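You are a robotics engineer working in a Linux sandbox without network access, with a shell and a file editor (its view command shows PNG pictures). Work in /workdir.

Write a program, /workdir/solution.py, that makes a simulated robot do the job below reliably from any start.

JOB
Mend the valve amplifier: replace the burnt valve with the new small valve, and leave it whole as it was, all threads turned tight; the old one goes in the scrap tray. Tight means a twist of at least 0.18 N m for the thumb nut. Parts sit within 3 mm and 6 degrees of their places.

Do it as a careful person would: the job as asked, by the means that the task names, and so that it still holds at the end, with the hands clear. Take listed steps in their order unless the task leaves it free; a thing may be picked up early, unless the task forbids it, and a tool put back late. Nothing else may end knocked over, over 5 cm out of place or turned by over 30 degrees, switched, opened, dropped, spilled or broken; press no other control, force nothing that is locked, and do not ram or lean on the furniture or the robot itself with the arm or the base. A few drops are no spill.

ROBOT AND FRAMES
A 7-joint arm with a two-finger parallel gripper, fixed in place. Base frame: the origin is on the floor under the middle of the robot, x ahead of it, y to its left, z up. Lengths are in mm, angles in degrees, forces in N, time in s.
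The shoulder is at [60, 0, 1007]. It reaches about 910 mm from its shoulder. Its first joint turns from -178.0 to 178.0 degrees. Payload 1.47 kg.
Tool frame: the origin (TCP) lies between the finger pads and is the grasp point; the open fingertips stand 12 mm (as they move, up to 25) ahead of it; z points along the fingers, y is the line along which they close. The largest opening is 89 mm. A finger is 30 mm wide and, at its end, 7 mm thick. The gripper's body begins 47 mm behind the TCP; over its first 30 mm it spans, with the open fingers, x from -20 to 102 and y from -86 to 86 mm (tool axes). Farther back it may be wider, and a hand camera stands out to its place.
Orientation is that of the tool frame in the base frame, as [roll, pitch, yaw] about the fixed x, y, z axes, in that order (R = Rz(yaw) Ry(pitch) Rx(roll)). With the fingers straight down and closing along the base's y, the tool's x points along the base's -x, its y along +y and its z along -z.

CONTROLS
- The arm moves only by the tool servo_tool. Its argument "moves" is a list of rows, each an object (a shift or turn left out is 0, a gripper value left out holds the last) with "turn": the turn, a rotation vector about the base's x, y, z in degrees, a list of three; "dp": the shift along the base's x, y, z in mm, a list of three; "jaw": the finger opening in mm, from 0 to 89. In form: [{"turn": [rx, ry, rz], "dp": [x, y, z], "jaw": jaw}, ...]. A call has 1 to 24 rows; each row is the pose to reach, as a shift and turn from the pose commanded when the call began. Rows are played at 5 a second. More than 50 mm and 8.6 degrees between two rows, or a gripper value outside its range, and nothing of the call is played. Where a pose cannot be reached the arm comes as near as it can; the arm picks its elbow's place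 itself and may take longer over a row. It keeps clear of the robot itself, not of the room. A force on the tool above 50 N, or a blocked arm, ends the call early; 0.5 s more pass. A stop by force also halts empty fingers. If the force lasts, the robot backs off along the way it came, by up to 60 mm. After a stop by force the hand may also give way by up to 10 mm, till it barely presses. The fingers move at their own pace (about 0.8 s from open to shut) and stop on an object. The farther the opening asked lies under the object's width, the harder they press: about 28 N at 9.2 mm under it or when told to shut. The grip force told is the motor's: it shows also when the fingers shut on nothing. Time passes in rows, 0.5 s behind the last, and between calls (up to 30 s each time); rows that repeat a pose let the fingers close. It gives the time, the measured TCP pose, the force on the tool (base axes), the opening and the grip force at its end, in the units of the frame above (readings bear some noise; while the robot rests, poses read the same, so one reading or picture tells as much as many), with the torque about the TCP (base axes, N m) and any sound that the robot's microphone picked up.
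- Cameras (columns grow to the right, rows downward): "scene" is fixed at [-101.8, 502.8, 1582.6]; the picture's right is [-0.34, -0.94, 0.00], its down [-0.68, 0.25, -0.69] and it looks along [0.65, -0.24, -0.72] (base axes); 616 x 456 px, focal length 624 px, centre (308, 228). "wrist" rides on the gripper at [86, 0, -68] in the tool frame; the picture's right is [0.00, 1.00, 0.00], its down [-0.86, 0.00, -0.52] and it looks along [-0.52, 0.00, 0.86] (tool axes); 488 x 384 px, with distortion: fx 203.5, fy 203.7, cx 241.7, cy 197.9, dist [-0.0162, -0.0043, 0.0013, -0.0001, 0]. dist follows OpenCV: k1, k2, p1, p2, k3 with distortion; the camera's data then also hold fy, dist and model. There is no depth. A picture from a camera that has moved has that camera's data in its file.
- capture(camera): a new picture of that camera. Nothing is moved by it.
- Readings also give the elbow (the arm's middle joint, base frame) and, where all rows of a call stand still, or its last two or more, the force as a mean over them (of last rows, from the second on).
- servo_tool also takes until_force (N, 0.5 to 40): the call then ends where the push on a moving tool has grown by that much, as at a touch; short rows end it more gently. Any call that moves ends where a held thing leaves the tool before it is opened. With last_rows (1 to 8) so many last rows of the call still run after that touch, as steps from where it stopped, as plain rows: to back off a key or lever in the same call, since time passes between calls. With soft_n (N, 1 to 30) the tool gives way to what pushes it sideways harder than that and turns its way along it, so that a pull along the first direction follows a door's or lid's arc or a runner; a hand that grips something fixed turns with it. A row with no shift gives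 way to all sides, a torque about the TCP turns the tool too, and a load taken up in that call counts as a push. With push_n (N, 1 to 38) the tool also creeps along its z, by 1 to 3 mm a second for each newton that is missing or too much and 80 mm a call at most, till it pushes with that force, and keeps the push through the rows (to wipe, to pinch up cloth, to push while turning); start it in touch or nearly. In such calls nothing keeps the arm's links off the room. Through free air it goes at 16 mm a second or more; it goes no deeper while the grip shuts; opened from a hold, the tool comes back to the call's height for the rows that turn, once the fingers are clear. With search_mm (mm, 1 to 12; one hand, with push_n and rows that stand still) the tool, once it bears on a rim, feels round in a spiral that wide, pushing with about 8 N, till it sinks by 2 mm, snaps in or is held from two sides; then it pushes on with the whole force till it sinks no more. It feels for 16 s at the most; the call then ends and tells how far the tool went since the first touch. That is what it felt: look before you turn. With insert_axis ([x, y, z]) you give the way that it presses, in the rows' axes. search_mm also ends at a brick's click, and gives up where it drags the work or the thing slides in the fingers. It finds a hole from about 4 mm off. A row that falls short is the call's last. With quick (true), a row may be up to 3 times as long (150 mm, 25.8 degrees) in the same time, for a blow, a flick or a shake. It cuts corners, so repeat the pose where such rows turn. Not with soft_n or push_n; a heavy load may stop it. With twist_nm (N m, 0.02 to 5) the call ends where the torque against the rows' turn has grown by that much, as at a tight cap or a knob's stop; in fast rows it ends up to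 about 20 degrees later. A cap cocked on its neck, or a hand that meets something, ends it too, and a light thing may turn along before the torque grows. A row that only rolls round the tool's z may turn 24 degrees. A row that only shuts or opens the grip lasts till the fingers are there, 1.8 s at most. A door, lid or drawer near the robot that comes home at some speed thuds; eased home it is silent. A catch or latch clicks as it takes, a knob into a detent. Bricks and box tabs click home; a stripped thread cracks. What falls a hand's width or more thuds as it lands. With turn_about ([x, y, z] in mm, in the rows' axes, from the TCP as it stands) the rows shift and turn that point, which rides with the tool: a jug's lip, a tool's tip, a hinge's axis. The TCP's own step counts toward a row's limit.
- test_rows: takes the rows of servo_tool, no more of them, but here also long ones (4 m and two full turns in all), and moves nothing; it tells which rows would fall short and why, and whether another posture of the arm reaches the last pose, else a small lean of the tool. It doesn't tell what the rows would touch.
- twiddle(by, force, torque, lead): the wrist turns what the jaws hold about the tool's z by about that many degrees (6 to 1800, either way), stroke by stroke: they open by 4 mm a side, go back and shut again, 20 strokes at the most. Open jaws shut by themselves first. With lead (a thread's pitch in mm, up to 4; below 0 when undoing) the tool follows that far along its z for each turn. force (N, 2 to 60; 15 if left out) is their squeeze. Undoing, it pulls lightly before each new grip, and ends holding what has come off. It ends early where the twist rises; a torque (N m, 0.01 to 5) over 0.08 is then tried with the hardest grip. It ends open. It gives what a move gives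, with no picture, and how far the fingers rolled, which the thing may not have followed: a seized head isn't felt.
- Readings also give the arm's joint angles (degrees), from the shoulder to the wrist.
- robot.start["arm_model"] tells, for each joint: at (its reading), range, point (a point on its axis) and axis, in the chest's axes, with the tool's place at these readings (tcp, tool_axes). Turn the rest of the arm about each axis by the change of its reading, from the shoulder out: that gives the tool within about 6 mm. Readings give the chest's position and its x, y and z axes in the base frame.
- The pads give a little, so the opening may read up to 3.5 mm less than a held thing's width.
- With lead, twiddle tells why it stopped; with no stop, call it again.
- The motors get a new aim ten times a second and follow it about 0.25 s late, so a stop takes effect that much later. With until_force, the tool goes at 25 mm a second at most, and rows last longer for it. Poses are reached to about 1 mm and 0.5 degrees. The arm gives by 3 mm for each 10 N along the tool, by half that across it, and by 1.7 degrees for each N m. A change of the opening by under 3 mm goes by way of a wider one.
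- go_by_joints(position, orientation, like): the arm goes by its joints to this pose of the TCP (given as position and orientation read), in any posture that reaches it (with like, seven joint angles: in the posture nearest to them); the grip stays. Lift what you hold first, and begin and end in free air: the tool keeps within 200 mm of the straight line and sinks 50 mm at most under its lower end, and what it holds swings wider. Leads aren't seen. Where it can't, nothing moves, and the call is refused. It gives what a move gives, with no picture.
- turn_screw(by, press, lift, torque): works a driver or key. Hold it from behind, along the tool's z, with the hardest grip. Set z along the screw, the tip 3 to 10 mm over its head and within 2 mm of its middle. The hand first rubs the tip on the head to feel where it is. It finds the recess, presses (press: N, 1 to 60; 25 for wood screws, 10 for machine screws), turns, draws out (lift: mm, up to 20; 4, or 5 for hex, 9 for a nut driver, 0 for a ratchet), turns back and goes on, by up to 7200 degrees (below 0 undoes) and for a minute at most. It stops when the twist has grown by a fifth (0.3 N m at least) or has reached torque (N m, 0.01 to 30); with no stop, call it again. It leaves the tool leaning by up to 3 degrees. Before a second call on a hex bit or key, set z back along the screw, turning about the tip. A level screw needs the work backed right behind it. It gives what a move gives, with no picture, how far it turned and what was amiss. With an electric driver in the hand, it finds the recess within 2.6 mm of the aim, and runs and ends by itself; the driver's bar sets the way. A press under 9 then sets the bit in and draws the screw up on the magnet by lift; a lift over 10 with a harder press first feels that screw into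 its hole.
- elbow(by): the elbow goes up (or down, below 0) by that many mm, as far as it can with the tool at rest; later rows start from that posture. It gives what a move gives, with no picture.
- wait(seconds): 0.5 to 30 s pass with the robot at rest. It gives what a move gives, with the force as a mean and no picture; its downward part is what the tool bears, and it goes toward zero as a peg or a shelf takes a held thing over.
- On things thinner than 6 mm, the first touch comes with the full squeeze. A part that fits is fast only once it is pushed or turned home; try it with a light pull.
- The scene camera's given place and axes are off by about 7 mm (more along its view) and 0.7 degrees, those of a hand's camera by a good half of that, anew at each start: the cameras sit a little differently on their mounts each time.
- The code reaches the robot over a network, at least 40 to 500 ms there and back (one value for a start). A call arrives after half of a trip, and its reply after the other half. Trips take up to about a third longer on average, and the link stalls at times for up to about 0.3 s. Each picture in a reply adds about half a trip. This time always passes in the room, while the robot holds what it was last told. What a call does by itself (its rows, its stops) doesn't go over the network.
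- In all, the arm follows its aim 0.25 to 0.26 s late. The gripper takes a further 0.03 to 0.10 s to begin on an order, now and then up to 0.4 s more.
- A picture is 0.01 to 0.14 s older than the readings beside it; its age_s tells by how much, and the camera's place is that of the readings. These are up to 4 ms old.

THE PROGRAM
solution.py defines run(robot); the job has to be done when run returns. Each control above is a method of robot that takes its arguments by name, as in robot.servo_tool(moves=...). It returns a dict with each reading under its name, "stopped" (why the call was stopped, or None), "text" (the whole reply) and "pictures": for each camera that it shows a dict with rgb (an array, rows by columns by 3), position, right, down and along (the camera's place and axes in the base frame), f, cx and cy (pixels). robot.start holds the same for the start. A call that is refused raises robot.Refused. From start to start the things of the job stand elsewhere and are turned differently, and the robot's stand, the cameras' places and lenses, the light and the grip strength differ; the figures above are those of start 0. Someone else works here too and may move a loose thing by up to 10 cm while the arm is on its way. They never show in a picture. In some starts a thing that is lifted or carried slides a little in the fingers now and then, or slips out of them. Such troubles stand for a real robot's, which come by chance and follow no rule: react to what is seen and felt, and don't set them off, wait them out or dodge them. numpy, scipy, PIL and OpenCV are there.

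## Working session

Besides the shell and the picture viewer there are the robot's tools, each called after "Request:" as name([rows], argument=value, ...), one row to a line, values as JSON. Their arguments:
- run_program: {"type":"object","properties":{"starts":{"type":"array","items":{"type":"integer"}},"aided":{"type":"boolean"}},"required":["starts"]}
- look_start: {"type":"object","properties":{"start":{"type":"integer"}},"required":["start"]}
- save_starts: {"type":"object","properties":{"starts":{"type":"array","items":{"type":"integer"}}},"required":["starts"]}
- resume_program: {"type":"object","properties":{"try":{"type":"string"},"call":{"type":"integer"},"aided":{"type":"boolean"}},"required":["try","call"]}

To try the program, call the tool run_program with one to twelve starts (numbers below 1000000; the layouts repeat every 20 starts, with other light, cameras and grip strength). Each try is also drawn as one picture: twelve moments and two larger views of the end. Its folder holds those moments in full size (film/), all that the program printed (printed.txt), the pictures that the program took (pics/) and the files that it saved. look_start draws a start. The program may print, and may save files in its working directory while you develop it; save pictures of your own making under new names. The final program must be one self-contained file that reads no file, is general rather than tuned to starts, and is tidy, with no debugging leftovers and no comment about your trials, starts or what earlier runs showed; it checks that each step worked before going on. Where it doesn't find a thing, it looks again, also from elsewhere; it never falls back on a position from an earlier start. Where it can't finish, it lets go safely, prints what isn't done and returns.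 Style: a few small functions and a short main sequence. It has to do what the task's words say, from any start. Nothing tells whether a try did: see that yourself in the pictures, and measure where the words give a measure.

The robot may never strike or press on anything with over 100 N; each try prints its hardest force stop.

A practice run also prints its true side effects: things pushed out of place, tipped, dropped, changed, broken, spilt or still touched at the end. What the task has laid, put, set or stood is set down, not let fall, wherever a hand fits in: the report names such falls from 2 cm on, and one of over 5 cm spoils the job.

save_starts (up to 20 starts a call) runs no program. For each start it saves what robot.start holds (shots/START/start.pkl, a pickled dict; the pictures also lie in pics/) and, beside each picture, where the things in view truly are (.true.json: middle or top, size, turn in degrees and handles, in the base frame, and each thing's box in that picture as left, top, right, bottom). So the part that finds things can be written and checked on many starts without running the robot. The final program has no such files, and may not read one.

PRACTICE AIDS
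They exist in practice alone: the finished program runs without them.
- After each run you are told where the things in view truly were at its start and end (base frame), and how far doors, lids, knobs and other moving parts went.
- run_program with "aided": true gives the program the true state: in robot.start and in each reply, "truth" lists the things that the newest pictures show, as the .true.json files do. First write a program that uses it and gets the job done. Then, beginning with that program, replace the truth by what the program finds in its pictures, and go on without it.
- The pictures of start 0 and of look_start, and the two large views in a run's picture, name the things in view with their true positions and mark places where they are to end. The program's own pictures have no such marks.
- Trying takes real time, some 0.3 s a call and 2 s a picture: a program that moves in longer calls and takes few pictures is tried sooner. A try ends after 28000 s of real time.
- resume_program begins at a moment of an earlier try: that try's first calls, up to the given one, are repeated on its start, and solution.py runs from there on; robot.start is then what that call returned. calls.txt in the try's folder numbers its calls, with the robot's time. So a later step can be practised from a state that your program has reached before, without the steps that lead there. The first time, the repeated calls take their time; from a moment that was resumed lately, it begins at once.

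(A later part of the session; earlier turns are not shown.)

```bash
cd /workdir && ls && wc -l src/*.py && cat mk.sh && cat src/a_geo.py src/b_view.py
```

```text
cal.pkl
cmp.py
cmp2.py
col.py
dev.py
dome.pkl
ed.py
gp.py
lg.sh
lib0.py
mk.sh
mont.py
pics
pp.sh
runs
shots
solution.py
src
start0
survey1.py
sv.py
t1.py
t10.py
t11.py
t12.py
t13.py
t14.py
t15.py
t2.py
t3.py
t4.py
t5.py
t6.py
t7.py
t8.py
t9.py
tools.py
view
y_data.py
  136 src/a_geo.py
  105 src/b_view.py
   97 src/c_amp.py
   90 src/d_mat.py
  124 src/e_parts.py
   99 src/f_room.py
  165 src/g_arm.py
  165 src/h_bench.py
  293 src/i_hands.py
   37 src/z_dev.py
 1311 total
cd /workdir; cat src/[a-z]_*.py > solution.py; python3 -m pyflakes solution.py 2>/dev/null | head; python3 -c "import solution"; wc -l solution.py
"""Replace the burnt valve of the valve amplifier with the new small valve.

Lengths are in mm and angles in degrees. A place is (x, y, yaw) in the base frame.
A box is (x0, x1, y0, y1, z0, z1) in the frame of the thing that it belongs to.
"""
import itertools
import math

import cv2
import numpy as np
from scipy import ndimage
from scipy.optimize import least_squares
from scipy.spatial.transform import Rotation

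TABLE, DECK, CAGE_TOP = 750.0, 800.0, 876.0
SHOULDER = np.array([60.0, 0.0])

# The amplifier: x along its front, y toward its back, z as in the base frame.
CHASSIS = (-110, 110, -70, 70, TABLE, DECK)
CAPS = [(-91, -65, 32, 58, DECK, 840), (-23, 3, 32, 58, DECK, 840)]
TRANSFORMER = (14, 92, 22, 66, DECK, 856)
TALL_VALVES = (-11, 51, -39, -17, DECK, 870)
CAGE = (-90, 90, -53, -3, DECK, CAGE_TOP)
STUDS = [(-76, -28), (76, -28)]
SOCKET = (-40, -28)
CAGE_MIDDLE = (0, -28)
DECK_SIZE, LABEL = (218.0, 138.0), (40.0, 30.0)


class Trouble(Exception):
    """A step could not be done."""


# ---------------------------------------------------------------- geometry

def wrap(angle):
    return (angle + 180) % 360 - 180


def unit(heading):
    return np.array([math.cos(math.radians(heading)), math.sin(math.radians(heading))])


def heading_of(vector):
    return math.degrees(math.atan2(vector[1], vector[0]))


def azimuth(point):
    return heading_of(np.asarray(point)[:2] - SHOULDER)


def radius(point):
    return float(np.linalg.norm(np.asarray(point)[:2] - SHOULDER))


def polar(heading, distance):
    return SHOULDER + distance * unit(heading)


def at(xy, z):
    return np.array([xy[0], xy[1], z], float)


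def turn(vector):
    return Rotation.from_rotvec(vector, degrees=True).as_matrix()


def turn_between(start, end):
    return Rotation.from_matrix(end @ start.T).as_rotvec(degrees=True)


def pointing(heading, lean=0.0):
    """Tool axes with the fingers down and the camera toward heading; they lean that way."""
    return turn([0, 0, heading]) @ np.diag([1.0, -1.0, -1.0]) @ turn([0, lean, 0])


def placed(place, points):
    """Points (2 or 3 columns) of a thing's own frame, in the base frame."""
    points = np.array(points, float)
    c, s = unit(place[2])
    points[..., :2] = points[..., :2] @ np.array([[c, s], [-s, c]]) + np.asarray(place[:2])
    return points


def local(place, points):
    """Points of the base frame in a thing's own frame."""
    points = np.array(points, float)
    c, s = unit(place[2])
    points[..., :2] = (points[..., :2] - np.asarray(place[:2])) @ np.array([[c, -s], [s, c]])
    return points


def grid(xs, ys, z):
    x, y = np.meshgrid(xs, ys)
    return np.stack([x, y, np.full(x.shape, float(z))], -1)


def hidden(eye, points, boxes, margin=0.0):
    """Which points lie in or behind one of the boxes, as seen from eye."""
    rays = points - eye
    rays = np.where(np.abs(rays) < 1e-6, 1e-6, rays)
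    result = np.zeros(points.shape[:-1], bool)
    for box in boxes:
        a = (np.array(box[0::2]) - margin - eye) / rays
        b = (np.array(box[1::2]) + margin - eye) / rays
        enter, leave = np.minimum(a, b).max(-1), np.maximum(a, b).min(-1)
        result |= (enter < leave) & (enter < 1) & (leave > 0)
    return result


def rectangle(length, width, z, step, middle=(0, 0)):
    """Points along a level rectangle, clear of its corners, and their outward normals."""
    points, normals = [], []
    for normal in np.array([(1, 0), (0, 1), (-1, 0), (0, -1)]):
        out, side = (length, width) if normal[0] else (width, length)
        for s in np.linspace(3 - side / 2, side / 2 - 3, int(side / step)):
            points.append(at(middle + normal * out / 2 + s * normal[::-1], z))
            normals.append(at(normal, 0))
    return np.array(points), np.array(normals)


def fingertip(opening):
    """How far the fingertips stand ahead of the TCP."""
    return float(np.interp(opening, [0, 20, 35, 50, 60, 89], [24.4, 25.3, 24.5, 23.1, 21.2, 12.3]))


def finger_boxes(opening):
    tip, y = fingertip(opening), opening / 2
    one = [(-15, 15, y, y + 7, tip - 43, tip), (-8, 8, y, y + 15, tip - 43, tip - 7),
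           (-15, 15, y - 5, y + 22, tip - 70, tip - 43), (-8, 8, y, min(y + 48, 86), -100, tip - 62)]
    return one + [(x0, x1, -y1, -y0, z0, z1) for x0, x1, y0, y1, z0, z1 in one]


HAND = [(-25, 25, -52, 52, -100, -49), (-38, 38, -52, 52, -190, -100), (-46, 46, -46, 46, -300, -190)]
FITTINGS = [(-57, -30, -28, 28, -125, -84), (74, 112, -16, 16, -104, -66), (38, 80, -8, 8, -130, -88)]


# ---------------------------------------------------------------- pictures

class View:
    """A picture, with its camera and the hand that carried it."""

    def __init__(self, picture, tool=None, blind=(), mount=np.zeros(6)):
        self.rgb = np.asarray(picture['rgb'], np.float32)
        self.grey = self.rgb.mean(2)
        self.focal = np.array([picture['f'], picture.get('fy', picture['f'])])
        self.centre = np.array([picture['cx'], picture['cy']])
        self.dist = np.array(picture.get('dist', np.zeros(5)), float)
        axes = np.array([picture['right'], picture['down'], picture['along']], float).T
        self.given = np.array(picture['position'], float), axes
        self.tool, self.blind, self.slopes = tool, blind, None
        self.correct(mount)

    def correct(self, mount):
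        """Apply the camera's shift and turn on its mount, both in its own axes."""
        position, axes = self.given
        self.eye, self.axes = position + axes @ mount[:3], axes @ turn(mount[3:])

    def project(self, points):
        p = (points - self.eye) @ self.axes
        depth = np.maximum(p[..., 2], 1e-3)
        x, y = np.clip(p[..., 0] / depth, -2, 2), np.clip(p[..., 1] / depth, -2, 2)
        k1, k2, p1, p2, k3 = self.dist
        r = x * x + y * y
        gain = 1 + r * (k1 + r * (k2 + r * k3))
        u = x * gain + 2 * p1 * x * y + p2 * (r + 2 * x * x)
        v = y * gain + p1 * (r + 2 * y * y) + 2 * p2 * x * y
        return np.stack([u, v], -1) * self.focal + self.centre

    def shows(self, points, border=4):
        """Which points lie in the picture and not behind the hand."""
        pixels = self.project(points)
        inside = ((pixels > border) & (pixels < np.array(self.grey.shape[::-1]) - border - 1)).all(-1)
        inside &= (points - self.eye) @ self.axes[:, 2] > 10
        if self.tool is not None:
            origin, axes = self.tool
            inside &= ~hidden((self.eye - origin) @ axes, (points - origin) @ axes, self.blind, 2)
        return inside

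    def sample(self, image, points):
        return read_pixels(image, self.project(points))


def read_pixels(image, pixels):
    flat = pixels.reshape(-1, 2).astype(np.float32)
    rows = np.pad(flat, ((0, -len(flat) % 512 or 512), (0, 0))).reshape(-1, 512, 2)
    values = cv2.remap(np.asarray(image, np.float32), rows, None, cv2.INTER_LINEAR, borderMode=cv2.BORDER_REPLICATE)
    return values.reshape(-1, *image.shape[2:])[:len(flat)].reshape(pixels.shape[:-1] + image.shape[2:])


def find_edges(view, points, normals, reach):
    """Near each model point, the strongest step from bright inside to dark outside."""
    pixels = view.project(points)
    along = view.project(points + np.cross([0, 0, 1], normals)) - pixels
    along /= np.linalg.norm(along, axis=1, keepdims=True) + 1e-9
    across = along[:, ::-1] * [1, -1]
    across *= np.sign(np.sum(across * (view.project(points + normals) - pixels), 1, keepdims=True))
    steps = np.arange(-reach - 2, reach + 2.01, 0.25)
    line = pixels[:, None] + steps[:, None] * across[:, None]
    profile = sum(read_pixels(view.grey, line + k * along[:, None]) for k in (-1, 0, 1)) / 3
    fall = -ndimage.gaussian_filter1d(profile, 3, axis=1, order=1, mode='nearest')
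    best = fall[:, 8:-8].argmax(1) + 8
    rows = np.arange(len(best))
    inner, outer = profile[rows, best - 8], profile[rows, best + 8]
    clear = (inner > 1.3 * outer + 8) & (best > 8) & (best < len(steps) - 9)
    return pixels + steps[best][:, None] * across, across, clear


def match_outline(sight, place, reach):
    """Pair the points of a sight (view, points, normals) with edges in its picture."""
    view, points, normals = sight
    pixels, across, clear = find_edges(view, placed(place, points), placed((0, 0, place[2]), normals), reach)
    return view, points[clear], pixels[clear], across[clear]


def solve_place(matches, place, slack, mount=None):
    """The place, and if given the camera's mount, that best explain the matched edges."""
    def misfit(x):
        parts = [x[3:4] - 0.3] + ([] if mount is None else [x[4:7] / 10, x[7:]])
        for view, points, pixels, across in matches:
            if mount is not None:
                view.correct(x[4:])
            parts.append(np.sum((view.project(placed(x, points)) - pixels) * across, 1) + x[3])
        return np.concatenate(parts)

    start = np.concatenate([place, [0.3], [] if mount is None else mount])
    x = least_squares(misfit, start, loss='cauchy', f_scale=slack).x
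    good = np.sum(np.abs(misfit(x)[len(x) - 3:]) < 1)
    return x[:3], x[4:], good


def fit_outline(sight, place):
    """The place that fits a sight near a guess, and the share of the outline that confirms it."""
    good = 0
    for reach in (9, 5, 3, 2):
        match = match_outline(sight, place, reach)
        if len(match[1]) < 12:
            return place, 0.0
        place, _, good = solve_place([match], place, reach / 4)
    return place, good / len(sight[1])
```

```bash
cd /workdir && cat src/c_amp.py src/d_mat.py
```

```text
# ---------------------------------------------------------------- finding the amplifier

def amp_boxes(caged):
    """What stands on the chassis."""
    posts = [(x - r, x + r, y - r, y + r, DECK, 892) for x, y in STUDS for r in [13 if caged else 3]]
    inner = [CAGE] if caged else [TALL_VALVES, (-54, -26, -42, -14, DECK, 865)]
    return CAPS + [TRANSFORMER] + posts + inner


def bright_rectangles(view, image, size, z, near, span, count=10):
    """The places within span of near where a level rectangle is most clearly outlined in image."""
    half = int(math.hypot(*size) / 2 + 12) // 3
    steps = 3.0 * np.arange(-half - span // 3, half + span // 3 + 1)
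    plane = grid(near[0] + steps, near[1] + steps, z)
    flat = (view.sample(image, plane) * view.shows(plane)).astype(np.float32)
    patch = grid(*[3.0 * np.arange(-half, half + 1)] * 2, z)
    yaws, scores = np.arange(0, 180, 3), []
    for yaw in yaws:
        out = (np.abs(local((0, 0, yaw), patch)[..., :2]) - np.array(size) / 2).max(-1)
        inner, outer = (out > -8) & (out < -1), (out > 1) & (out < 8)
        model = inner / inner.sum() - outer / outer.sum()
        scores.append(cv2.matchTemplate(flat, model.astype(np.float32), cv2.TM_CCORR))
    scores, places = np.array(scores), []
    for _ in range(count):
        k, row, col = np.unravel_index(scores.argmax(), scores.shape)
        places.append(np.array([*plane[row + half, col + half, :2], yaws[k]]))
        scores[np.arange(k - 3, k + 4) % len(yaws), max(row - 4, 0):row + 5, max(col - 4, 0):col + 5] = -1
    return places


def amp_outline(view, place, caged, label=False):
    """The edges of the chassis, and of the cage's label, that this view shows."""
    points, normals = rectangle(*DECK_SIZE, DECK, 4)
    eye = local(place, view.eye)
    beyond = np.sum((eye - points) * normals, 1)
    keep = ((beyond < 2) | (beyond > 70)) & ~hidden(eye, points, amp_boxes(caged), 3)
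    points, normals = points[keep], normals[keep]
    if label:
        more = rectangle(*LABEL, CAGE_TOP + 1, 3, CAGE_MIDDLE)
        points, normals = np.vstack([points, more[0]]), np.vstack([normals, more[1]])
    keep = view.shows(placed(place, points), 12)
    return view, points[keep], normals[keep]


def fit_amp(view, place, caged, label=False):
    """The amplifier's place near a guess, and the share of its outline that was confirmed."""
    quality = 0.0
    for _ in range(2):
        sight = amp_outline(view, place, caged, label)
        if len(sight[1]) < 45 or np.sum(sight[2][:, 0] != 0) < 8 or np.sum(sight[2][:, 1] != 0) < 8:
            return place, 0.0
        place, quality = fit_outline(sight, place)
        if quality < 0.4:
            break
    return place, quality


def amp_colours(view, place, caged):
    """How well the colours bear out a place: a green deck and, on the cage, a bright label."""
    deck = grid(np.arange(-104, 105, 6), np.arange(-64, 65, 6), DECK).reshape(-1, 3)
    deck = placed(place, deck[~hidden(local(place, view.eye), deck, amp_boxes(caged), 3)])
    green = np.log((view.rgb[..., 1] + 10) / (view.rgb[..., 0] + 10))
    share = np.mean((view.sample(green, deck) > np.median(green) + 0.08) & view.shows(deck))
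    if not caged:
        return share
    label, top = (view.sample(view.rgb[..., 0], placed(place, rectangle(*size, CAGE_TOP, 3, CAGE_MIDDLE)[0]))
                  for size in ((32, 22), (56, 42)))
    return share * np.clip(np.log((np.median(label) + 10) / (np.median(top) + 10)) / 0.25, 0, 1)


def search_amp(view, near, span, caged, yaw=None):
    """The likeliest place of the amplifier and its score; a rough yaw or the label tells front from back."""
    bright = np.clip(view.grey / np.percentile(view.grey, 45) - 1.3, 0, 1)
    guesses = [place + (0, 0, flip) for place in bright_rectangles(view, bright, DECK_SIZE, DECK, near, span)
               for flip in (0, -180)]
    fits = [fit_amp(view, place, caged, caged) for place in guesses
            if yaw is None or abs(wrap(place[2] - yaw)) < 80]
    fits = [(place, quality * amp_colours(view, place, caged)) for place, quality in fits]
    return max(fits, key=lambda fit: fit[1], default=(None, 0.0))


def calibrate(views, place):
    """The amplifier's place and the camera's mount, from views at several heights and headings."""
    mount = np.zeros(6)
    for least in (0.25, 0.45):
        fits = [(view, *search_amp(view, place, 21, True, place[2])) for view in views]
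        fits = [(view, own) for view, own, quality in fits if quality > least]
        if len(fits) < 3:
            raise Trouble('the amplifier is not seen well enough')
        for slack in (3, 0.5):
            matches = [match_outline(amp_outline(view, own, True, True), own, 3) for view, own in fits]
            place, mount, _ = solve_place(matches, place, slack, mount)
            fits = [(view, place) for view, _ in fits]
        for view in views:
            view.correct(mount)
    return place, mount


# ---------------------------------------------------------------- the mat and what lies on it

CELL = 2.5
MAT_GRID = grid(np.arange(-700, 560, CELL), np.arange(-315, -4, CELL), TABLE)


def find_mat(views, amp):
    """A frame on the mat's back edge behind the amplifier: x to the right, y toward the leaflet."""
    facing = azimuth(amp) - 90
    best = (-1.0, None)
    levels = [np.log(view.grey + 8) for view in views]
    for yaw in facing + np.arange(-42, 42.1, 1.0):
        plane = placed((amp[0], amp[1], yaw), grid(np.arange(-450, 301, 10), np.arange(40, 340, 2), TABLE))
        rise = np.zeros(len(plane) - 4)
        for view, level in zip(views, levels):
            shown = view.shows(plane) & ~hidden(local(amp, view.eye), local(amp, plane), [CHASSIS] + amp_boxes(True), 4)
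            bright = view.sample(level, plane)
            rise += (np.clip(bright[4:] - bright[:-4], 0, 1) * shown[4:] * shown[:-4]).sum(1)
        if rise.max() > best[0]:
            best = (rise.max(), np.array([*placed((amp[0], amp[1], yaw), (0, 44 + 2 * rise.argmax())), yaw]))
    return best[1]


def disc(size):
    return cv2.getStructuringElement(cv2.MORPH_ELLIPSE, (int(size / CELL) | 1,) * 2)


def in_sight(view, points, solids, margin=3):
    """Which points the view shows, with none of the solids (place, boxes) in the way."""
    shown = view.shows(points)
    for place, boxes in solids:
        shown &= ~hidden(local(place, view.eye), local(place, points), boxes, margin)
    return shown


def large_things(view, plane, shown):
    """The cells where this view shows something large that is brighter or more coloured than the mat."""
    if not shown.any():
        return shown
    colour = np.log(view.sample(view.rgb, plane) + 12)
    level = colour.max(2)
    ground = cv2.morphologyEx(np.where(shown, level, 9), cv2.MORPH_OPEN, np.ones((61, 61)))
    tint = colour[..., 0] - colour[..., 2]
    odd = (level > np.maximum(ground, np.median(level[shown])) + 0.5) | (np.abs(tint - np.median(tint[shown])) > 0.3)
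    odd = ndimage.binary_fill_holes(cv2.morphologyEx((odd & shown).astype(np.uint8), cv2.MORPH_CLOSE, disc(6)))
    labels, _ = ndimage.label(odd, np.ones((3, 3)))
    return odd & (np.bincount(labels.ravel())[labels] * CELL ** 2 > 1500)


def find_clutter(views, mat, solids):
    """The cells of the mat that most views of them show covered, short of its back edge."""
    plane = placed(mat, MAT_GRID + (0, 0, 8))
    shown = [in_sight(view, plane, solids) for view in views]
    covered = [large_things(view, plane, cells) for view, cells in zip(views, shown)]
    return (np.sum(covered, 0) > 0.6 * np.sum(shown, 0)) & (MAT_GRID[..., 1] < -22)


def likely_spots(views, mat, solids, count=8):
    """Where on the mat something small stands out in all views, most likely first."""
    plane = placed(mat, MAT_GRID + (0, 0, 10))
    total, weights = np.zeros(plane.shape[:2]), np.zeros(plane.shape[:2])
    for view in views:
        shown = in_sight(view, plane, solids, 6)
        shown &= cv2.dilate(large_things(view, plane, shown).astype(np.uint8), disc(16)) == 0
        busy = np.minimum(view.sample(np.linalg.norm(slopes(view), axis=-1), plane), 0.1)
        share = ndimage.gaussian_filter(shown.astype(float), 3)
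        weight = np.maximum(share - 0.3, 0) / np.linalg.norm(plane - view.eye, axis=-1) ** 2 * 400 ** 2
        total += weight * ndimage.gaussian_filter(busy * shown, 3) / np.maximum(share, 0.3)
        weights += weight
    score, spots = total / (weights + 0.3), []
    for _ in range(count):
        spots.append(plane[np.unravel_index(score.argmax(), score.shape)][:2])
        score[np.linalg.norm(plane[..., :2] - spots[-1], axis=-1) < 30] = 0
    return spots


def find_tray(view, mat):
    """The red tray's place, or None."""
    plane = placed(mat, grid(np.arange(-700, 700, CELL), np.arange(-380, 120, CELL), TABLE + 24))
    red, green, blue = np.moveaxis(view.sample(view.rgb, plane), -1, 0)
    mask = view.shows(plane) & (red > 1.5 * green + 15) & (green - blue < 0.22 * (red - blue))
    mask = cv2.morphologyEx(mask.astype(np.uint8), cv2.MORPH_CLOSE, disc(15))
    labels, count = ndimage.label(cv2.morphologyEx(ndimage.binary_fill_holes(mask).astype(np.uint8), cv2.MORPH_OPEN, disc(20)))
    for label in range(1, count + 1):
        middle, size, yaw = cv2.minAreaRect(plane[labels == label][:, :2].astype(np.float32))
        if 108 < max(size) < 145 and 88 < min(size) < 125:
            return np.array([*middle, yaw if size[0] > size[1] else yaw + 90])
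    return None
```

```bash
cd /workdir && cat src/e_parts.py src/f_room.py
```

```text
# ---------------------------------------------------------------- finding round parts

class Round:
    """A kind of round part: (height, radius) up its outline, its length, grip height and jaw opening."""

    def __init__(self, profile, length, grip, opening):
        self.profile, self.length, self.grip, self.opening = np.array(profile, float), length, grip, opening
        self.radius = r = self.profile[:, 1].max()
        self.width, self.spine = 2 * r, [0]
        self.hanging = (-r, r, -r, r, grip - length, grip)

    def solid(self, spot):
        x, y, level, heading = spot
        r, half = self.radius, self.length / 2
        if heading is None:
            return (x, y, 0), [(-r, r, -r, r, level, level + self.length)]
        return (x, y, heading), [(-half, half, -r, r, level, level + 2 * r)]

    def axis(self, spot):
        """Middle and foot-to-head direction at a spot: (x, y, level, heading or None if standing)."""
        x, y, level, heading = spot
        if heading is None:
            return np.array([x, y, level + self.length / 2]), np.array([0, 0, 1.0])
        return np.array([x, y, level + self.radius]), at(unit(heading), 0)

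    def outline(self, view, middle, axis, count=40):
        """Pixels along the silhouette, and their outward normals."""
        side = np.cross(axis, [0.6, 0.8, 0] if abs(axis[2]) > 0.7 else [0, 0, 1])
        side /= np.linalg.norm(side)
        angles = np.linspace(0, 2 * math.pi, 32, endpoint=False)[:, None]
        ring = np.cos(angles) * side + np.sin(angles) * np.cross(axis, side)
        points = np.vstack([middle + (h - self.length / 2) * axis + r * ring for h, r in self.profile])
        hull = cv2.convexHull(view.project(points).astype(np.float32))[:, 0].astype(float)
        hull = np.vstack([hull, hull[:1]])
        run = np.concatenate([[0], np.cumsum(np.linalg.norm(np.diff(hull, axis=0), axis=1))])
        steps = np.linspace(0, run[-1], count, endpoint=False)
        pixels = np.stack([np.interp(steps, run, hull[:, k]) for k in (0, 1)], 1)
        normals = (np.roll(pixels, -1, 0) - np.roll(pixels, 1, 0))[:, ::-1] * [1, -1]
        normals /= np.linalg.norm(normals, axis=1, keepdims=True) + 1e-9
        return pixels, normals * np.sign(np.sum(normals * (pixels - pixels.mean(0))))


class Cage:
    width, radius, length, opening, grip, spine = 50.0, 36.0, 76.0, 72.0, 70.0, [-65, -32, 0, 32, 65]
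    hanging = (-90, 90, -25, 25, -7, 70)

    def axis(self, spot):
        return at(spot, spot[2] + self.length / 2), np.array([0, 0, 1.0])

    def solid(self, spot):
        x, y, level, heading = spot
        return (x, y, heading), [(-90, 90, -25, 25, level, level + 76)]


VALVE = Round([(7, 9), (9, 10.5), (43, 10.5), (47, 9), (50, 5.5), (51, 2)], 54, 57, 42)
CAN = Round([(0, 14), (65, 14)], 65, 66, 48)
NUT = Round([(0, 12.7), (16, 12.7)], 16, 27, 42)


def slopes(view):
    """The picture's relative change of brightness to the right and downward."""
    if view.slopes is None:
        level = np.log(cv2.GaussianBlur(view.grey, (0, 0), 0.7) + 10)
        view.slopes = np.stack(np.gradient(level)[::-1], -1)
    return view.slopes


def outline_match(view, kind, spot, shifts):
    """How well the picture shows the part's outline, with calm around it, at each shift of spot."""
    middle, axis = kind.axis(spot)
    pixels, normals = kind.outline(view, middle, axis)
    pixels = pixels + (view.project(middle + shifts) - view.project(middle))[:, None]
    on, out = read_pixels(slopes(view), pixels), read_pixels(slopes(view), pixels + 3 * normals)
    across, along = np.abs((on * normals).sum(-1)), np.abs((on * normals[:, ::-1] * [1, -1]).sum(-1))
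    edge = np.maximum(across - 0.7 * along, 0)
    busy = np.linalg.norm(out, axis=-1)
    return (edge / (edge + 0.04) - 0.6 * busy / (busy + 0.08)).mean(1)


def fit_round(views, kind, near, level, reach, headings):
    """The best spot within reach of near for one of these headings (None: standing), and its match."""
    def best(spots, reach, step):
        shifts = grid(*[np.arange(-reach, reach + step / 2, step)] * 2, 0).reshape(-1, 3)
        found = []
        for spot in spots:
            match = np.mean([outline_match(view, kind, spot, shifts) for view in views], 0)
            found.append((match.max(), (*(spot[:2] + shifts[match.argmax(), :2]), *spot[2:])))
        return max(found, key=lambda item: item[0])

    match, spot = best([(near[0], near[1], level, heading) for heading in headings], reach, 1.5)
    for step in (0.75, 0.25):
        turns = [None] if spot[3] is None else spot[3] + step * np.arange(-12, 13, 4)
        match, spot = best([(*spot[:3], heading) for heading in turns], 4 * step, step)
    return spot, match



def dome_first(views, spot):
    """The spot of a lying valve, headed toward the bright mirror cap of its dome."""
    middle, axis = VALVE.axis(spot)
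    lead = 0.0
    for view in views:
        side = np.cross(view.eye - middle, axis)
        across = np.arange(-6, 6.1, 0.5)[:, None, None] * side / np.linalg.norm(side)
        for sign in (1, -1):
            zone = middle + (2 + sign * np.arange(13, 20, 0.5))[:, None] * axis + across
            lead += sign * np.median(np.log(view.sample(view.grey, zone) + 10))
    return spot if lead > 0 else (*(middle + 4 * axis)[:2], spot[2], spot[3] + 180)


def label_sight(view, place, level):
    points, normals = rectangle(*LABEL, level + 77, 2)
    keep = view.shows(placed(place, points), 8)
    return view, points[keep], normals[keep]


def fit_cage(view, near, span):
    """The spot of the cage on the table, found by its label, and the share of the label's edge confirmed."""
    warm = np.log(view.rgb[..., :2].mean(2) + 8)
    guesses = bright_rectangles(view, warm, LABEL, TABLE + 77, near, span, 6)
    fits = [fit_outline(label_sight(view, place, TABLE), place) for place in guesses]
    place, quality = max(fits, key=lambda fit: fit[1])
    return (place[0], place[1], TABLE, near[3] + wrap(2 * (place[2] - near[3])) / 2), quality


# ---------------------------------------------------------------- room for the hand

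def skin(boxes, step=9):
    """Points spread over the faces of boxes."""
    points = []
    for box in boxes:
        lines = [np.linspace(a, b, math.ceil((b - a) / step) + 1) for a, b in zip(box[0::2], box[1::2])]
        block = np.stack(np.meshgrid(*lines), -1).reshape(-1, 3)
        points.append(block[((block == box[0::2]) | (block == box[1::2])).any(1)])
    return np.vstack(points)


BODY = np.vstack([skin(HAND[:1] + FITTINGS), skin(HAND[1:], 18)])


class Room:
    """What the hand has to keep clear of: solids, low clutter on the mat and the leaning leaflet."""

    def __init__(self, mat, clutter, solids, foot):
        self.mat, self.solids, self.foot = mat, solids, foot
        self.spacing = CELL * (ndimage.distance_transform_edt(~clutter) - ndimage.distance_transform_edt(clutter))

    def gap(self, points):
        """Each point's distance from the nearest obstacle."""
        on_mat = local(self.mat, points)
        height = points[..., 2] - TABLE
        gap = 0.47 * height - 0.88 * (on_mat[..., 1] - self.foot)
        aside = read_pixels(self.spacing, (on_mat[..., :2] - MAT_GRID[0, 0, :2]) / CELL)
        gap = np.minimum(gap, np.where(height > 29, np.hypot(np.maximum(aside, 0), height - 29), aside))
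        for place, boxes in self.solids:
            own = local(place, points)
            for box in boxes:
                out = np.maximum(box[0::2] - own, own - box[1::2])
                gap = np.minimum(gap, np.linalg.norm(np.maximum(out, 0), axis=-1) + np.minimum(out.max(-1), 0))
        return gap

    def clearance(self, pose, opening):
        """The open hand's least distance from anything at a pose of (position, heading, lean)."""
        position, axes = pose[0], pointing(*pose[1:])
        if not within_reach(position, axes):
            return -math.inf
        body, fingers = position + BODY @ axes.T, position + skin(finger_boxes(opening)) @ axes.T
        return min(self.gap(body).min(), self.gap(fingers).min(), body[:, 2].min() - TABLE)

    def parking(self, kind, near):
        """Free points of the mat with a heading for the hand, the best first."""
        points = grid(np.arange(-480, 301, 15), np.arange(-290, -30, 15), TABLE + 10).reshape(-1, 3)
        points = np.array([point for point in placed(self.mat, points) if 350 < radius(point) < 640])
        bearings = np.array([azimuth(point) for point in points])
        options = []
        for roll in range(-120, 121, 15):
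            along = np.array([at(unit(bearing + roll), 0) for bearing in bearings])
            spine = points[:, None] + along[:, None] * np.array(kind.spine)[:, None]
            inside = local(self.mat, spine)[..., 1].min(1) + 322 - kind.radius
            score = np.minimum(np.minimum(self.gap(spine).min(1) - kind.radius, 2.5 * inside), 70)
            score -= 0.06 * np.linalg.norm(points[:, :2] - near[:2], axis=1) + 0.03 * abs(roll)
            options += [(s, point[:2], bearing + roll) for s, point, bearing in zip(score, points, bearings)]
        return [option[1:] for option in sorted(options, key=lambda option: -option[0]) if option[0] > -15]


def finger_drop(lean):
    """How far the fingers reach below the TCP."""
    return 25 * math.cos(math.radians(lean)) + 15 * abs(math.sin(math.radians(lean)))


def grasps(kind, spot):
    """Ways to hold a part at a spot: (cost, pose, the lean at which the part would stand)."""
    x, y, level, heading = spot
    if isinstance(kind, Cage):
        yield from ((0, (at(spot, level + kind.grip), heading + flip, 0), 0) for flip in (0, 180))
    elif heading is None:
        for roll, lean in itertools.product(range(-120, 121, 15), (0, 15, 30, 45)):
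            height = max(kind.grip - lean / 3, finger_drop(lean) + 2)
            yield abs(roll) / 30 + lean + 30 * (lean > 0), (at(spot, level + height), azimuth(spot) + roll, lean), lean
    else:
        middle, axis = kind.axis(spot)
        for sign, lean, along, lift in itertools.product((1, -1), (50, 30, 0, -25), (5, -6), (2, 5)):
            corner = 25 * math.sin(math.radians(lean)) - 15 * np.sign(lean) * math.cos(math.radians(lean))
            position = at(middle + (along + sign * corner) * axis, level + finger_drop(lean) + lift)
            standing = lean - 90 * sign if along > 0 else 90
            cost = abs(lean) / 5 + 60 * (abs(standing) > 50) + 3 * lift - along / 2
            yield cost, (position, heading_of(-sign * axis), lean), standing


def choose_grasp(room, kind, spot):
    """The best way to hold a part: the pose, the opening and the lean at which the part would stand."""
    best = (-math.inf, None)
    for (cost, pose, standing), opening in itertools.product(grasps(kind, spot), (kind.opening, kind.width + 8)):
        cost += (kind.opening - opening) / 2
        if 20 - cost > best[0] and abs(wrap(pose[1] - azimuth(pose[0]))) <= 130:
            gap = room.clearance(pose, opening)
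            score = min(gap, 20) - 15 * max(6 - gap, 0) - cost
            if gap > -6 and score > best[0]:
                best = (score, (pose, opening, standing))
    if best[1] is None:
        raise Trouble('there is no room for the fingers')
    return best[1]
```

```bash
cd /workdir && cat src/g_arm.py src/h_bench.py
```

```text
# ---------------------------------------------------------------- moving the arm

TRAVEL = 975.0
STROKE, PITCH = 238.0, 1.0


class Slipped(Trouble):
    """The part has left the fingers."""


def within_reach(position, axes, spare=6):
    flange = position - 269 * axes[:, 2] - at(SHOULDER, 1007)
    along = flange @ axes[:, 2]
    return math.hypot(along, np.linalg.norm(flange - along * axes[:, 2]) - 76) < 649 - spare


def reaching(position, axes):
    """The pose, tilted outward and then drawn in as far as the arm needs to reach it."""
    outward = at(unit(azimuth(position)), 0)
    for step in range(400):
        tilt, inward = min(step / 2, 30), max(step - 60, 0) * 2
        pose = position - inward * outward, turn(tilt * np.cross([0, 0, -1], outward)) @ axes
        if within_reach(*pose):
            break
    return pose


def stretch(start, end, step, axes=None):
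    """Rows from one pose (position, heading, lean) to another, eased at both ends; axes are the hand's now."""
    rolls = [wrap(heading - azimuth(position)) for position, heading, _ in (start, end)]
    poses = []
    for s in np.linspace(0, 1, 121):
        position = start[0] + s * (end[0] - start[0])
        nearest = min(340, radius(start[0]), radius(end[0]))
        position[:2] = polar(azimuth(position), max(radius(position), nearest))
        heading = azimuth(position) + rolls[0] + s * (rolls[1] - rolls[0])
        poses.append(reaching(position, pointing(heading, start[2] + s * (end[2] - start[2]))))
    if axes is not None:
        askew = turn_between(poses[0][1], axes)
        poses = [(p, turn(askew * share) @ a) for (p, a), share in zip(poses, np.linspace(1, 0, len(poses)))]
    costs = [max(np.linalg.norm(b[0] - a[0]) / step, np.linalg.norm(turn_between(a[1], b[1])) / 6.5)
             for a, b in zip(poses, poses[1:])]
    run = np.concatenate([[0], np.cumsum(costs)])
    speeds = [0.5] + [1] * max(math.ceil(run[-1] - 1), 0) + [0.5]
    marks = run[-1] * np.cumsum(speeds) / sum(speeds)
    return [poses[k] for k in np.abs(run - marks[:-1, None]).argmin(1)] + poses[-1:]


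class Arm:
    """The arm, its gripper and its camera."""

    def __init__(self, robot):
        self.robot, self.reply = robot, robot.start
        self.jaw, self.mount, self.load = 89.0, np.zeros(6), None

    @property
    def position(self):
        return np.array(self.reply['position'], float)

    @property
    def axes(self):
        return Rotation.from_euler('xyz', self.reply['orientation'], degrees=True).as_matrix()

    @property
    def heading(self):
        return heading_of(self.axes[:, 1]) + 90

    @property
    def lean(self):
        return math.degrees(math.asin(self.axes[:2, 2] @ unit(self.heading)))

    @property
    def force(self):
        return np.array(self.reply.get('mean force', self.reply['wrist_force']), float)

    @property
    def width(self):
        return self.reply['gripper_width']

    def play(self, rows, **guard):
        """Run rows of (shift, turn, opening); tell whether the guard ended them."""
        moves = [{'dp': [float(x) for x in shift], 'turn': [float(x) for x in roll], 'jaw': float(jaw)}
                 for shift, roll, jaw in rows]
        self.reply, self.jaw = self.robot.servo_tool(moves=moves, **guard), rows[-1][2]
        if self.load is not None and self.width < self.load.kind.width - 6:
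            part, self.load = self.load, None
            raise Slipped(f'the {part.name} slipped out of the fingers')
        if 'out of reach' in self.reply['text'] or (self.reply['stopped'] and not guard):
            raise Trouble(f'the arm fell short: {self.reply["stopped"] or "out of reach"}')
        return bool(self.reply['stopped'])

    def follow(self, poses, **guard):
        for first in range(0, len(poses), 24):
            position, axes = self.position, self.axes
            if self.play([(p - position, turn_between(axes, a), self.jaw) for p, a in poses[first:first + 24]], **guard):
                return True
        return False

    def glide(self, *stations, step=35, **guard):
        """Move through stations of (position, heading, lean); tell whether the guard ended it."""
        poses = stretch((self.position, self.heading, self.lean), stations[0], step, self.axes)
        for start, end in zip(stations, stations[1:]):
            poses += stretch(start, end, step)
        return self.follow(poses, **guard)

    def travel(self, position, heading, lean=0.0):
        """Go up, across and down."""
        here = self.position
        stations = [(at(here, TRAVEL), self.heading, self.lean)] * int(here[2] < TRAVEL - 5)
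        stations += [(at(position, TRAVEL), heading, lean)] * int(position[2] < TRAVEL - 5)
        self.glide(*stations, (position, heading, lean))

    def swing(self, position, heading, lean):
        """Go to a pose by the joints, with the elbow up."""
        bearing = azimuth(position)
        angles = Rotation.from_matrix(pointing(heading, lean)).as_euler('xyz', degrees=True)
        self.reply = self.robot.go_by_joints(position=position.tolist(), orientation=angles.tolist(),
                                             like=[bearing, 10, 0, 80, 0, 80, wrap(bearing - heading)])

    def settle(self, position, heading, lean):
        """In free air, correct the pose until it reads as it should."""
        position, axes = reaching(position, pointing(heading, lean))
        for _ in range(2):
            miss, twist = position - self.position, turn_between(self.axes, axes)
            if np.linalg.norm(miss[:2]) < 0.7 and abs(miss[2]) < 1.2 and np.linalg.norm(twist) < 0.6:
                break
            self.play([(miss * (1 - 0.4 / max(np.linalg.norm(miss), 0.4)), twist, self.jaw)])

    def shift(self, shift, step, rest=0, **guard):
        """Move on from the last aim in steps, then rest for some rows."""
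        count = max(math.ceil(np.linalg.norm(shift) / step), 1)
        shares = [k / count for k in range(1, count + 1)] + [1] * rest
        return self.play([(share * np.array(shift, float), (0, 0, 0), self.jaw) for share in shares], **guard)

    def feel(self):
        """The mean force on the resting tool."""
        self.shift((0, 0, 0), 1, rest=2)
        return self.force

    def set_jaw(self, opening):
        self.play([((0, 0, 0), (0, 0, 0), opening)] * 2)

    def grip(self, part):
        self.set_jaw(max(part.kind.width - 11, 0))
        if not -4.5 < self.width - part.kind.width < 2.5:
            self.set_jaw(part.kind.opening)
            raise Trouble(f'the {part.name} is not between the fingers')
        self.load = part

    def release(self):
        part, self.load = self.load, None
        self.set_jaw(part.kind.opening)

    def roll(self, angle, lead=0.0, **guard):
        """Turn about the vertical, rising by lead for each turn; tell whether the guard ended it."""
        count, before = math.ceil(abs(angle) / 23.9), self.heading
        angles = angle * np.arange(1, count + 1) / count
        stopped = self.play([((0, 0, lead * a / 360), (0, 0, a), self.jaw) for a in angles], **guard)
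        return stopped, angle / 2 + wrap(self.heading - before - angle / 2)

    def look(self):
        blind = finger_boxes(self.width) + HAND[:1] + ([] if self.load is None else [self.load.kind.hanging])
        return View(self.robot.capture(camera='wrist')['pictures']['wrist'], (self.position, self.axes), blind, self.mount)


# ---------------------------------------------------------------- looking over the bench

class Part:
    """A part, with its home on the amplifier (x, y, level) and what is known of where it is."""

    def __init__(self, name, kind, home, fitted=True):
        self.name, self.kind, self.home, self.fitted = name, kind, home, fitted
        self.spot = self.left_at = None
        self.held_upright()

    def held_upright(self):
        self.middle = np.array([0, 0, self.kind.grip - self.kind.length / 2])
        self.axis, self.standing, self.taken = np.array([0, 0, -1.0]), 0, 0


class Bench:
    """The arm, and what it has seen of the amplifier, the tray, the mat and the loose parts."""

    def __init__(self, robot):
        self.arm = Arm(robot)
        self.amp = self.mat = self.clutter = self.tray = None
        self.nuts = [Part('thumb nut', NUT, (*stud, CAGE_TOP)) for stud in STUDS]
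        self.cage = Part('cage', Cage(), (*CAGE_MIDDLE, DECK))
        self.can = Part('shield can', CAN, (*SOCKET, DECK))
        self.old = Part('burnt valve', VALVE, (*SOCKET, DECK + 5))
        self.new = Part('new valve', VALVE, (*SOCKET, DECK + 5), fitted=False)

    def solids(self, but=None):
        parts = [*self.nuts, self.cage, self.can, self.old, self.new]
        loose = [part.kind.solid(part.spot) for part in parts if part.spot is not None and part is not but]
        return [(self.amp, [CHASSIS] + amp_boxes(self.cage.fitted))] + loose

    def room(self, but=None):
        """The obstacles but for one part; the leaflet's foot can only lie behind that part."""
        behind = -8 if but is None or but.spot is None else local(self.mat, but.spot[:2])[1] + 25
        return Room(self.mat, self.clutter, self.solids(but), max(behind, -8))


def overview(bench, bearing):
    """A picture of the whole bench from high up."""
    (bench.arm.swing if bench.amp is None else bench.arm.travel)(at(polar(bearing, 480), 1140), bearing, 20)
    return bench.arm.look()


def find_amp(bench, bearing):
    """Scan round from a bearing until the amplifier is seen straight ahead; give that picture."""
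    caged = bench.cage.fitted
    for aim in bearing + np.array([0, 30, -30, 60, -60, 100, -100, 140, -140]):
        for _ in range(3 * (abs(aim) < 170)):
            view = overview(bench, aim)
            place, score = search_amp(view, polar(aim, 520), 300, caged, None if caged else bench.amp[2])
            if score < 0.3:
                break
            if score > 0.55 and abs(azimuth(place) - aim) < 10:
                bench.amp = place
                return view
            aim = azimuth(place)
    raise Trouble('the amplifier is not to be seen')


def survey(bench):
    """Find the amplifier, calibrate the hand's camera on it and map the mat."""
    arm, scene = bench.arm, bench.arm.robot.start['pictures']['scene']
    eye, along = np.array(scene['position']), np.array(scene['along'])
    views = [find_amp(bench, azimuth(eye + along * (DECK - eye[2]) / along[2]))]
    for height, roll in ((1060, 0), (TRAVEL, -80), (TRAVEL, 0), (TRAVEL, 80)):
        arm.travel(at(placed(bench.amp, CAGE_MIDDLE), height), azimuth(bench.amp) + roll)
        views.append(arm.look())
    bench.amp, arm.mount = calibrate(views, bench.amp)
    bench.mat = find_mat(views, bench.amp)
    return views[0]


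def sweep(bench, but=None):
    """Pictures all along the mat; they renew the map of its clutter."""
    views = []
    for x in (200, 20, -160, -340):
        point = placed(bench.mat, (x, -90))
        bench.arm.travel(at(point, 1000), azimuth(point), 12)
        views.append(bench.arm.look())
    bench.clutter = find_clutter(views, bench.mat, bench.solids(but))
    return views


def check_amp(bench, heading):
    """Measure the amplifier's place anew from above it."""
    for _ in range(3):
        bench.arm.travel(at(placed(bench.amp, (0, -15)) - 58 * unit(heading), TRAVEL), heading, 20)
        place, quality = fit_amp(bench.arm.look(), bench.amp, bench.cage.fitted)
        note('amp', place - bench.amp, quality)
        if quality > 0.75:
            bench.amp = place
            return
        find_amp(bench, azimuth(bench.amp))
    raise Trouble('the amplifier is not seen well enough')


def close_views(bench, part, near):
    """Pictures of a point of the mat from close above, from two sides."""
    room, bearing = bench.room(part), azimuth(near)
    position = at(near, 925)
    for rolls in ((0, -70), (0, 70), (50, 110), (-50, -110), (-100, 100)):
        poses = [reaching(position, pointing(bearing + roll)) for roll in rolls]
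        if all(room.gap(p + BODY @ axes.T).min() > 15 for p, axes in poses):
            break
    views = []
    for roll in rolls:
        (bench.arm.glide if views else lambda pose: bench.arm.travel(*pose))((position, bearing + roll, 0))
        views.append(bench.arm.look())
    return views


def inspect(bench, part, near):
    """Look closely for a round part near a point; tell whether it is there."""
    for _ in range(2):
        views = close_views(bench, part, near)
        spot, match = fit_round(views, part.kind, near, TABLE, 24, [None, *range(0, 360, 15)])
        note('inspect', part.name, near, spot, match)
        if match < 0.4:
            return False
        moved, near = np.linalg.norm(spot[:2] - np.asarray(near[:2])), spot
        if moved < 15:
            break
    part.spot = dome_first(views, spot) if part.kind is VALVE and spot[3] is not None else spot
    return True


def still_there(bench, part):
    """Whether a part stands where the hand left it."""
    position, heading, _ = part.left_at
    bench.arm.travel(at(position, 945 if part is bench.cage else 925), heading)
    view = bench.arm.look()
    if part is bench.cage:
        spot, match = fit_cage(view, part.spot, 12)
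    else:
        spot, match = fit_round([view], part.kind, part.spot, TABLE, 6, [None])
    note('still', part.name, part.spot, spot, match)
    return match > 0.35 and np.linalg.norm(np.subtract(spot[:2], part.spot[:2])) < 3


def search(bench, part):
    """Find a part that is not where it was last seen."""
    last, part.spot = part.spot, None
    for _ in range(2):
        if part is bench.cage:
            spot, quality = fit_cage(overview(bench, azimuth(last)), last, 150)
            bench.arm.travel(at(spot, TRAVEL), min(spot[3], spot[3] + 180, key=lambda h: abs(wrap(h - azimuth(spot)))))
            spot, quality = fit_cage(bench.arm.look(), spot, 30)
            if quality > 0.7:
                part.spot = spot
                return
        elif any(inspect(bench, part, near) for near in likely_spots(sweep(bench), bench.mat, bench.solids(), 5)):
            return
    raise Trouble(f'the {part.name} is not to be found')


def locate(bench, part):
    """Make sure of where a loose part is."""
    if part.left_at is not None and still_there(bench, part):
        return
    part.left_at = None
    if part is bench.cage or part.spot is None or not inspect(bench, part, part.spot):
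        search(bench, part)
```

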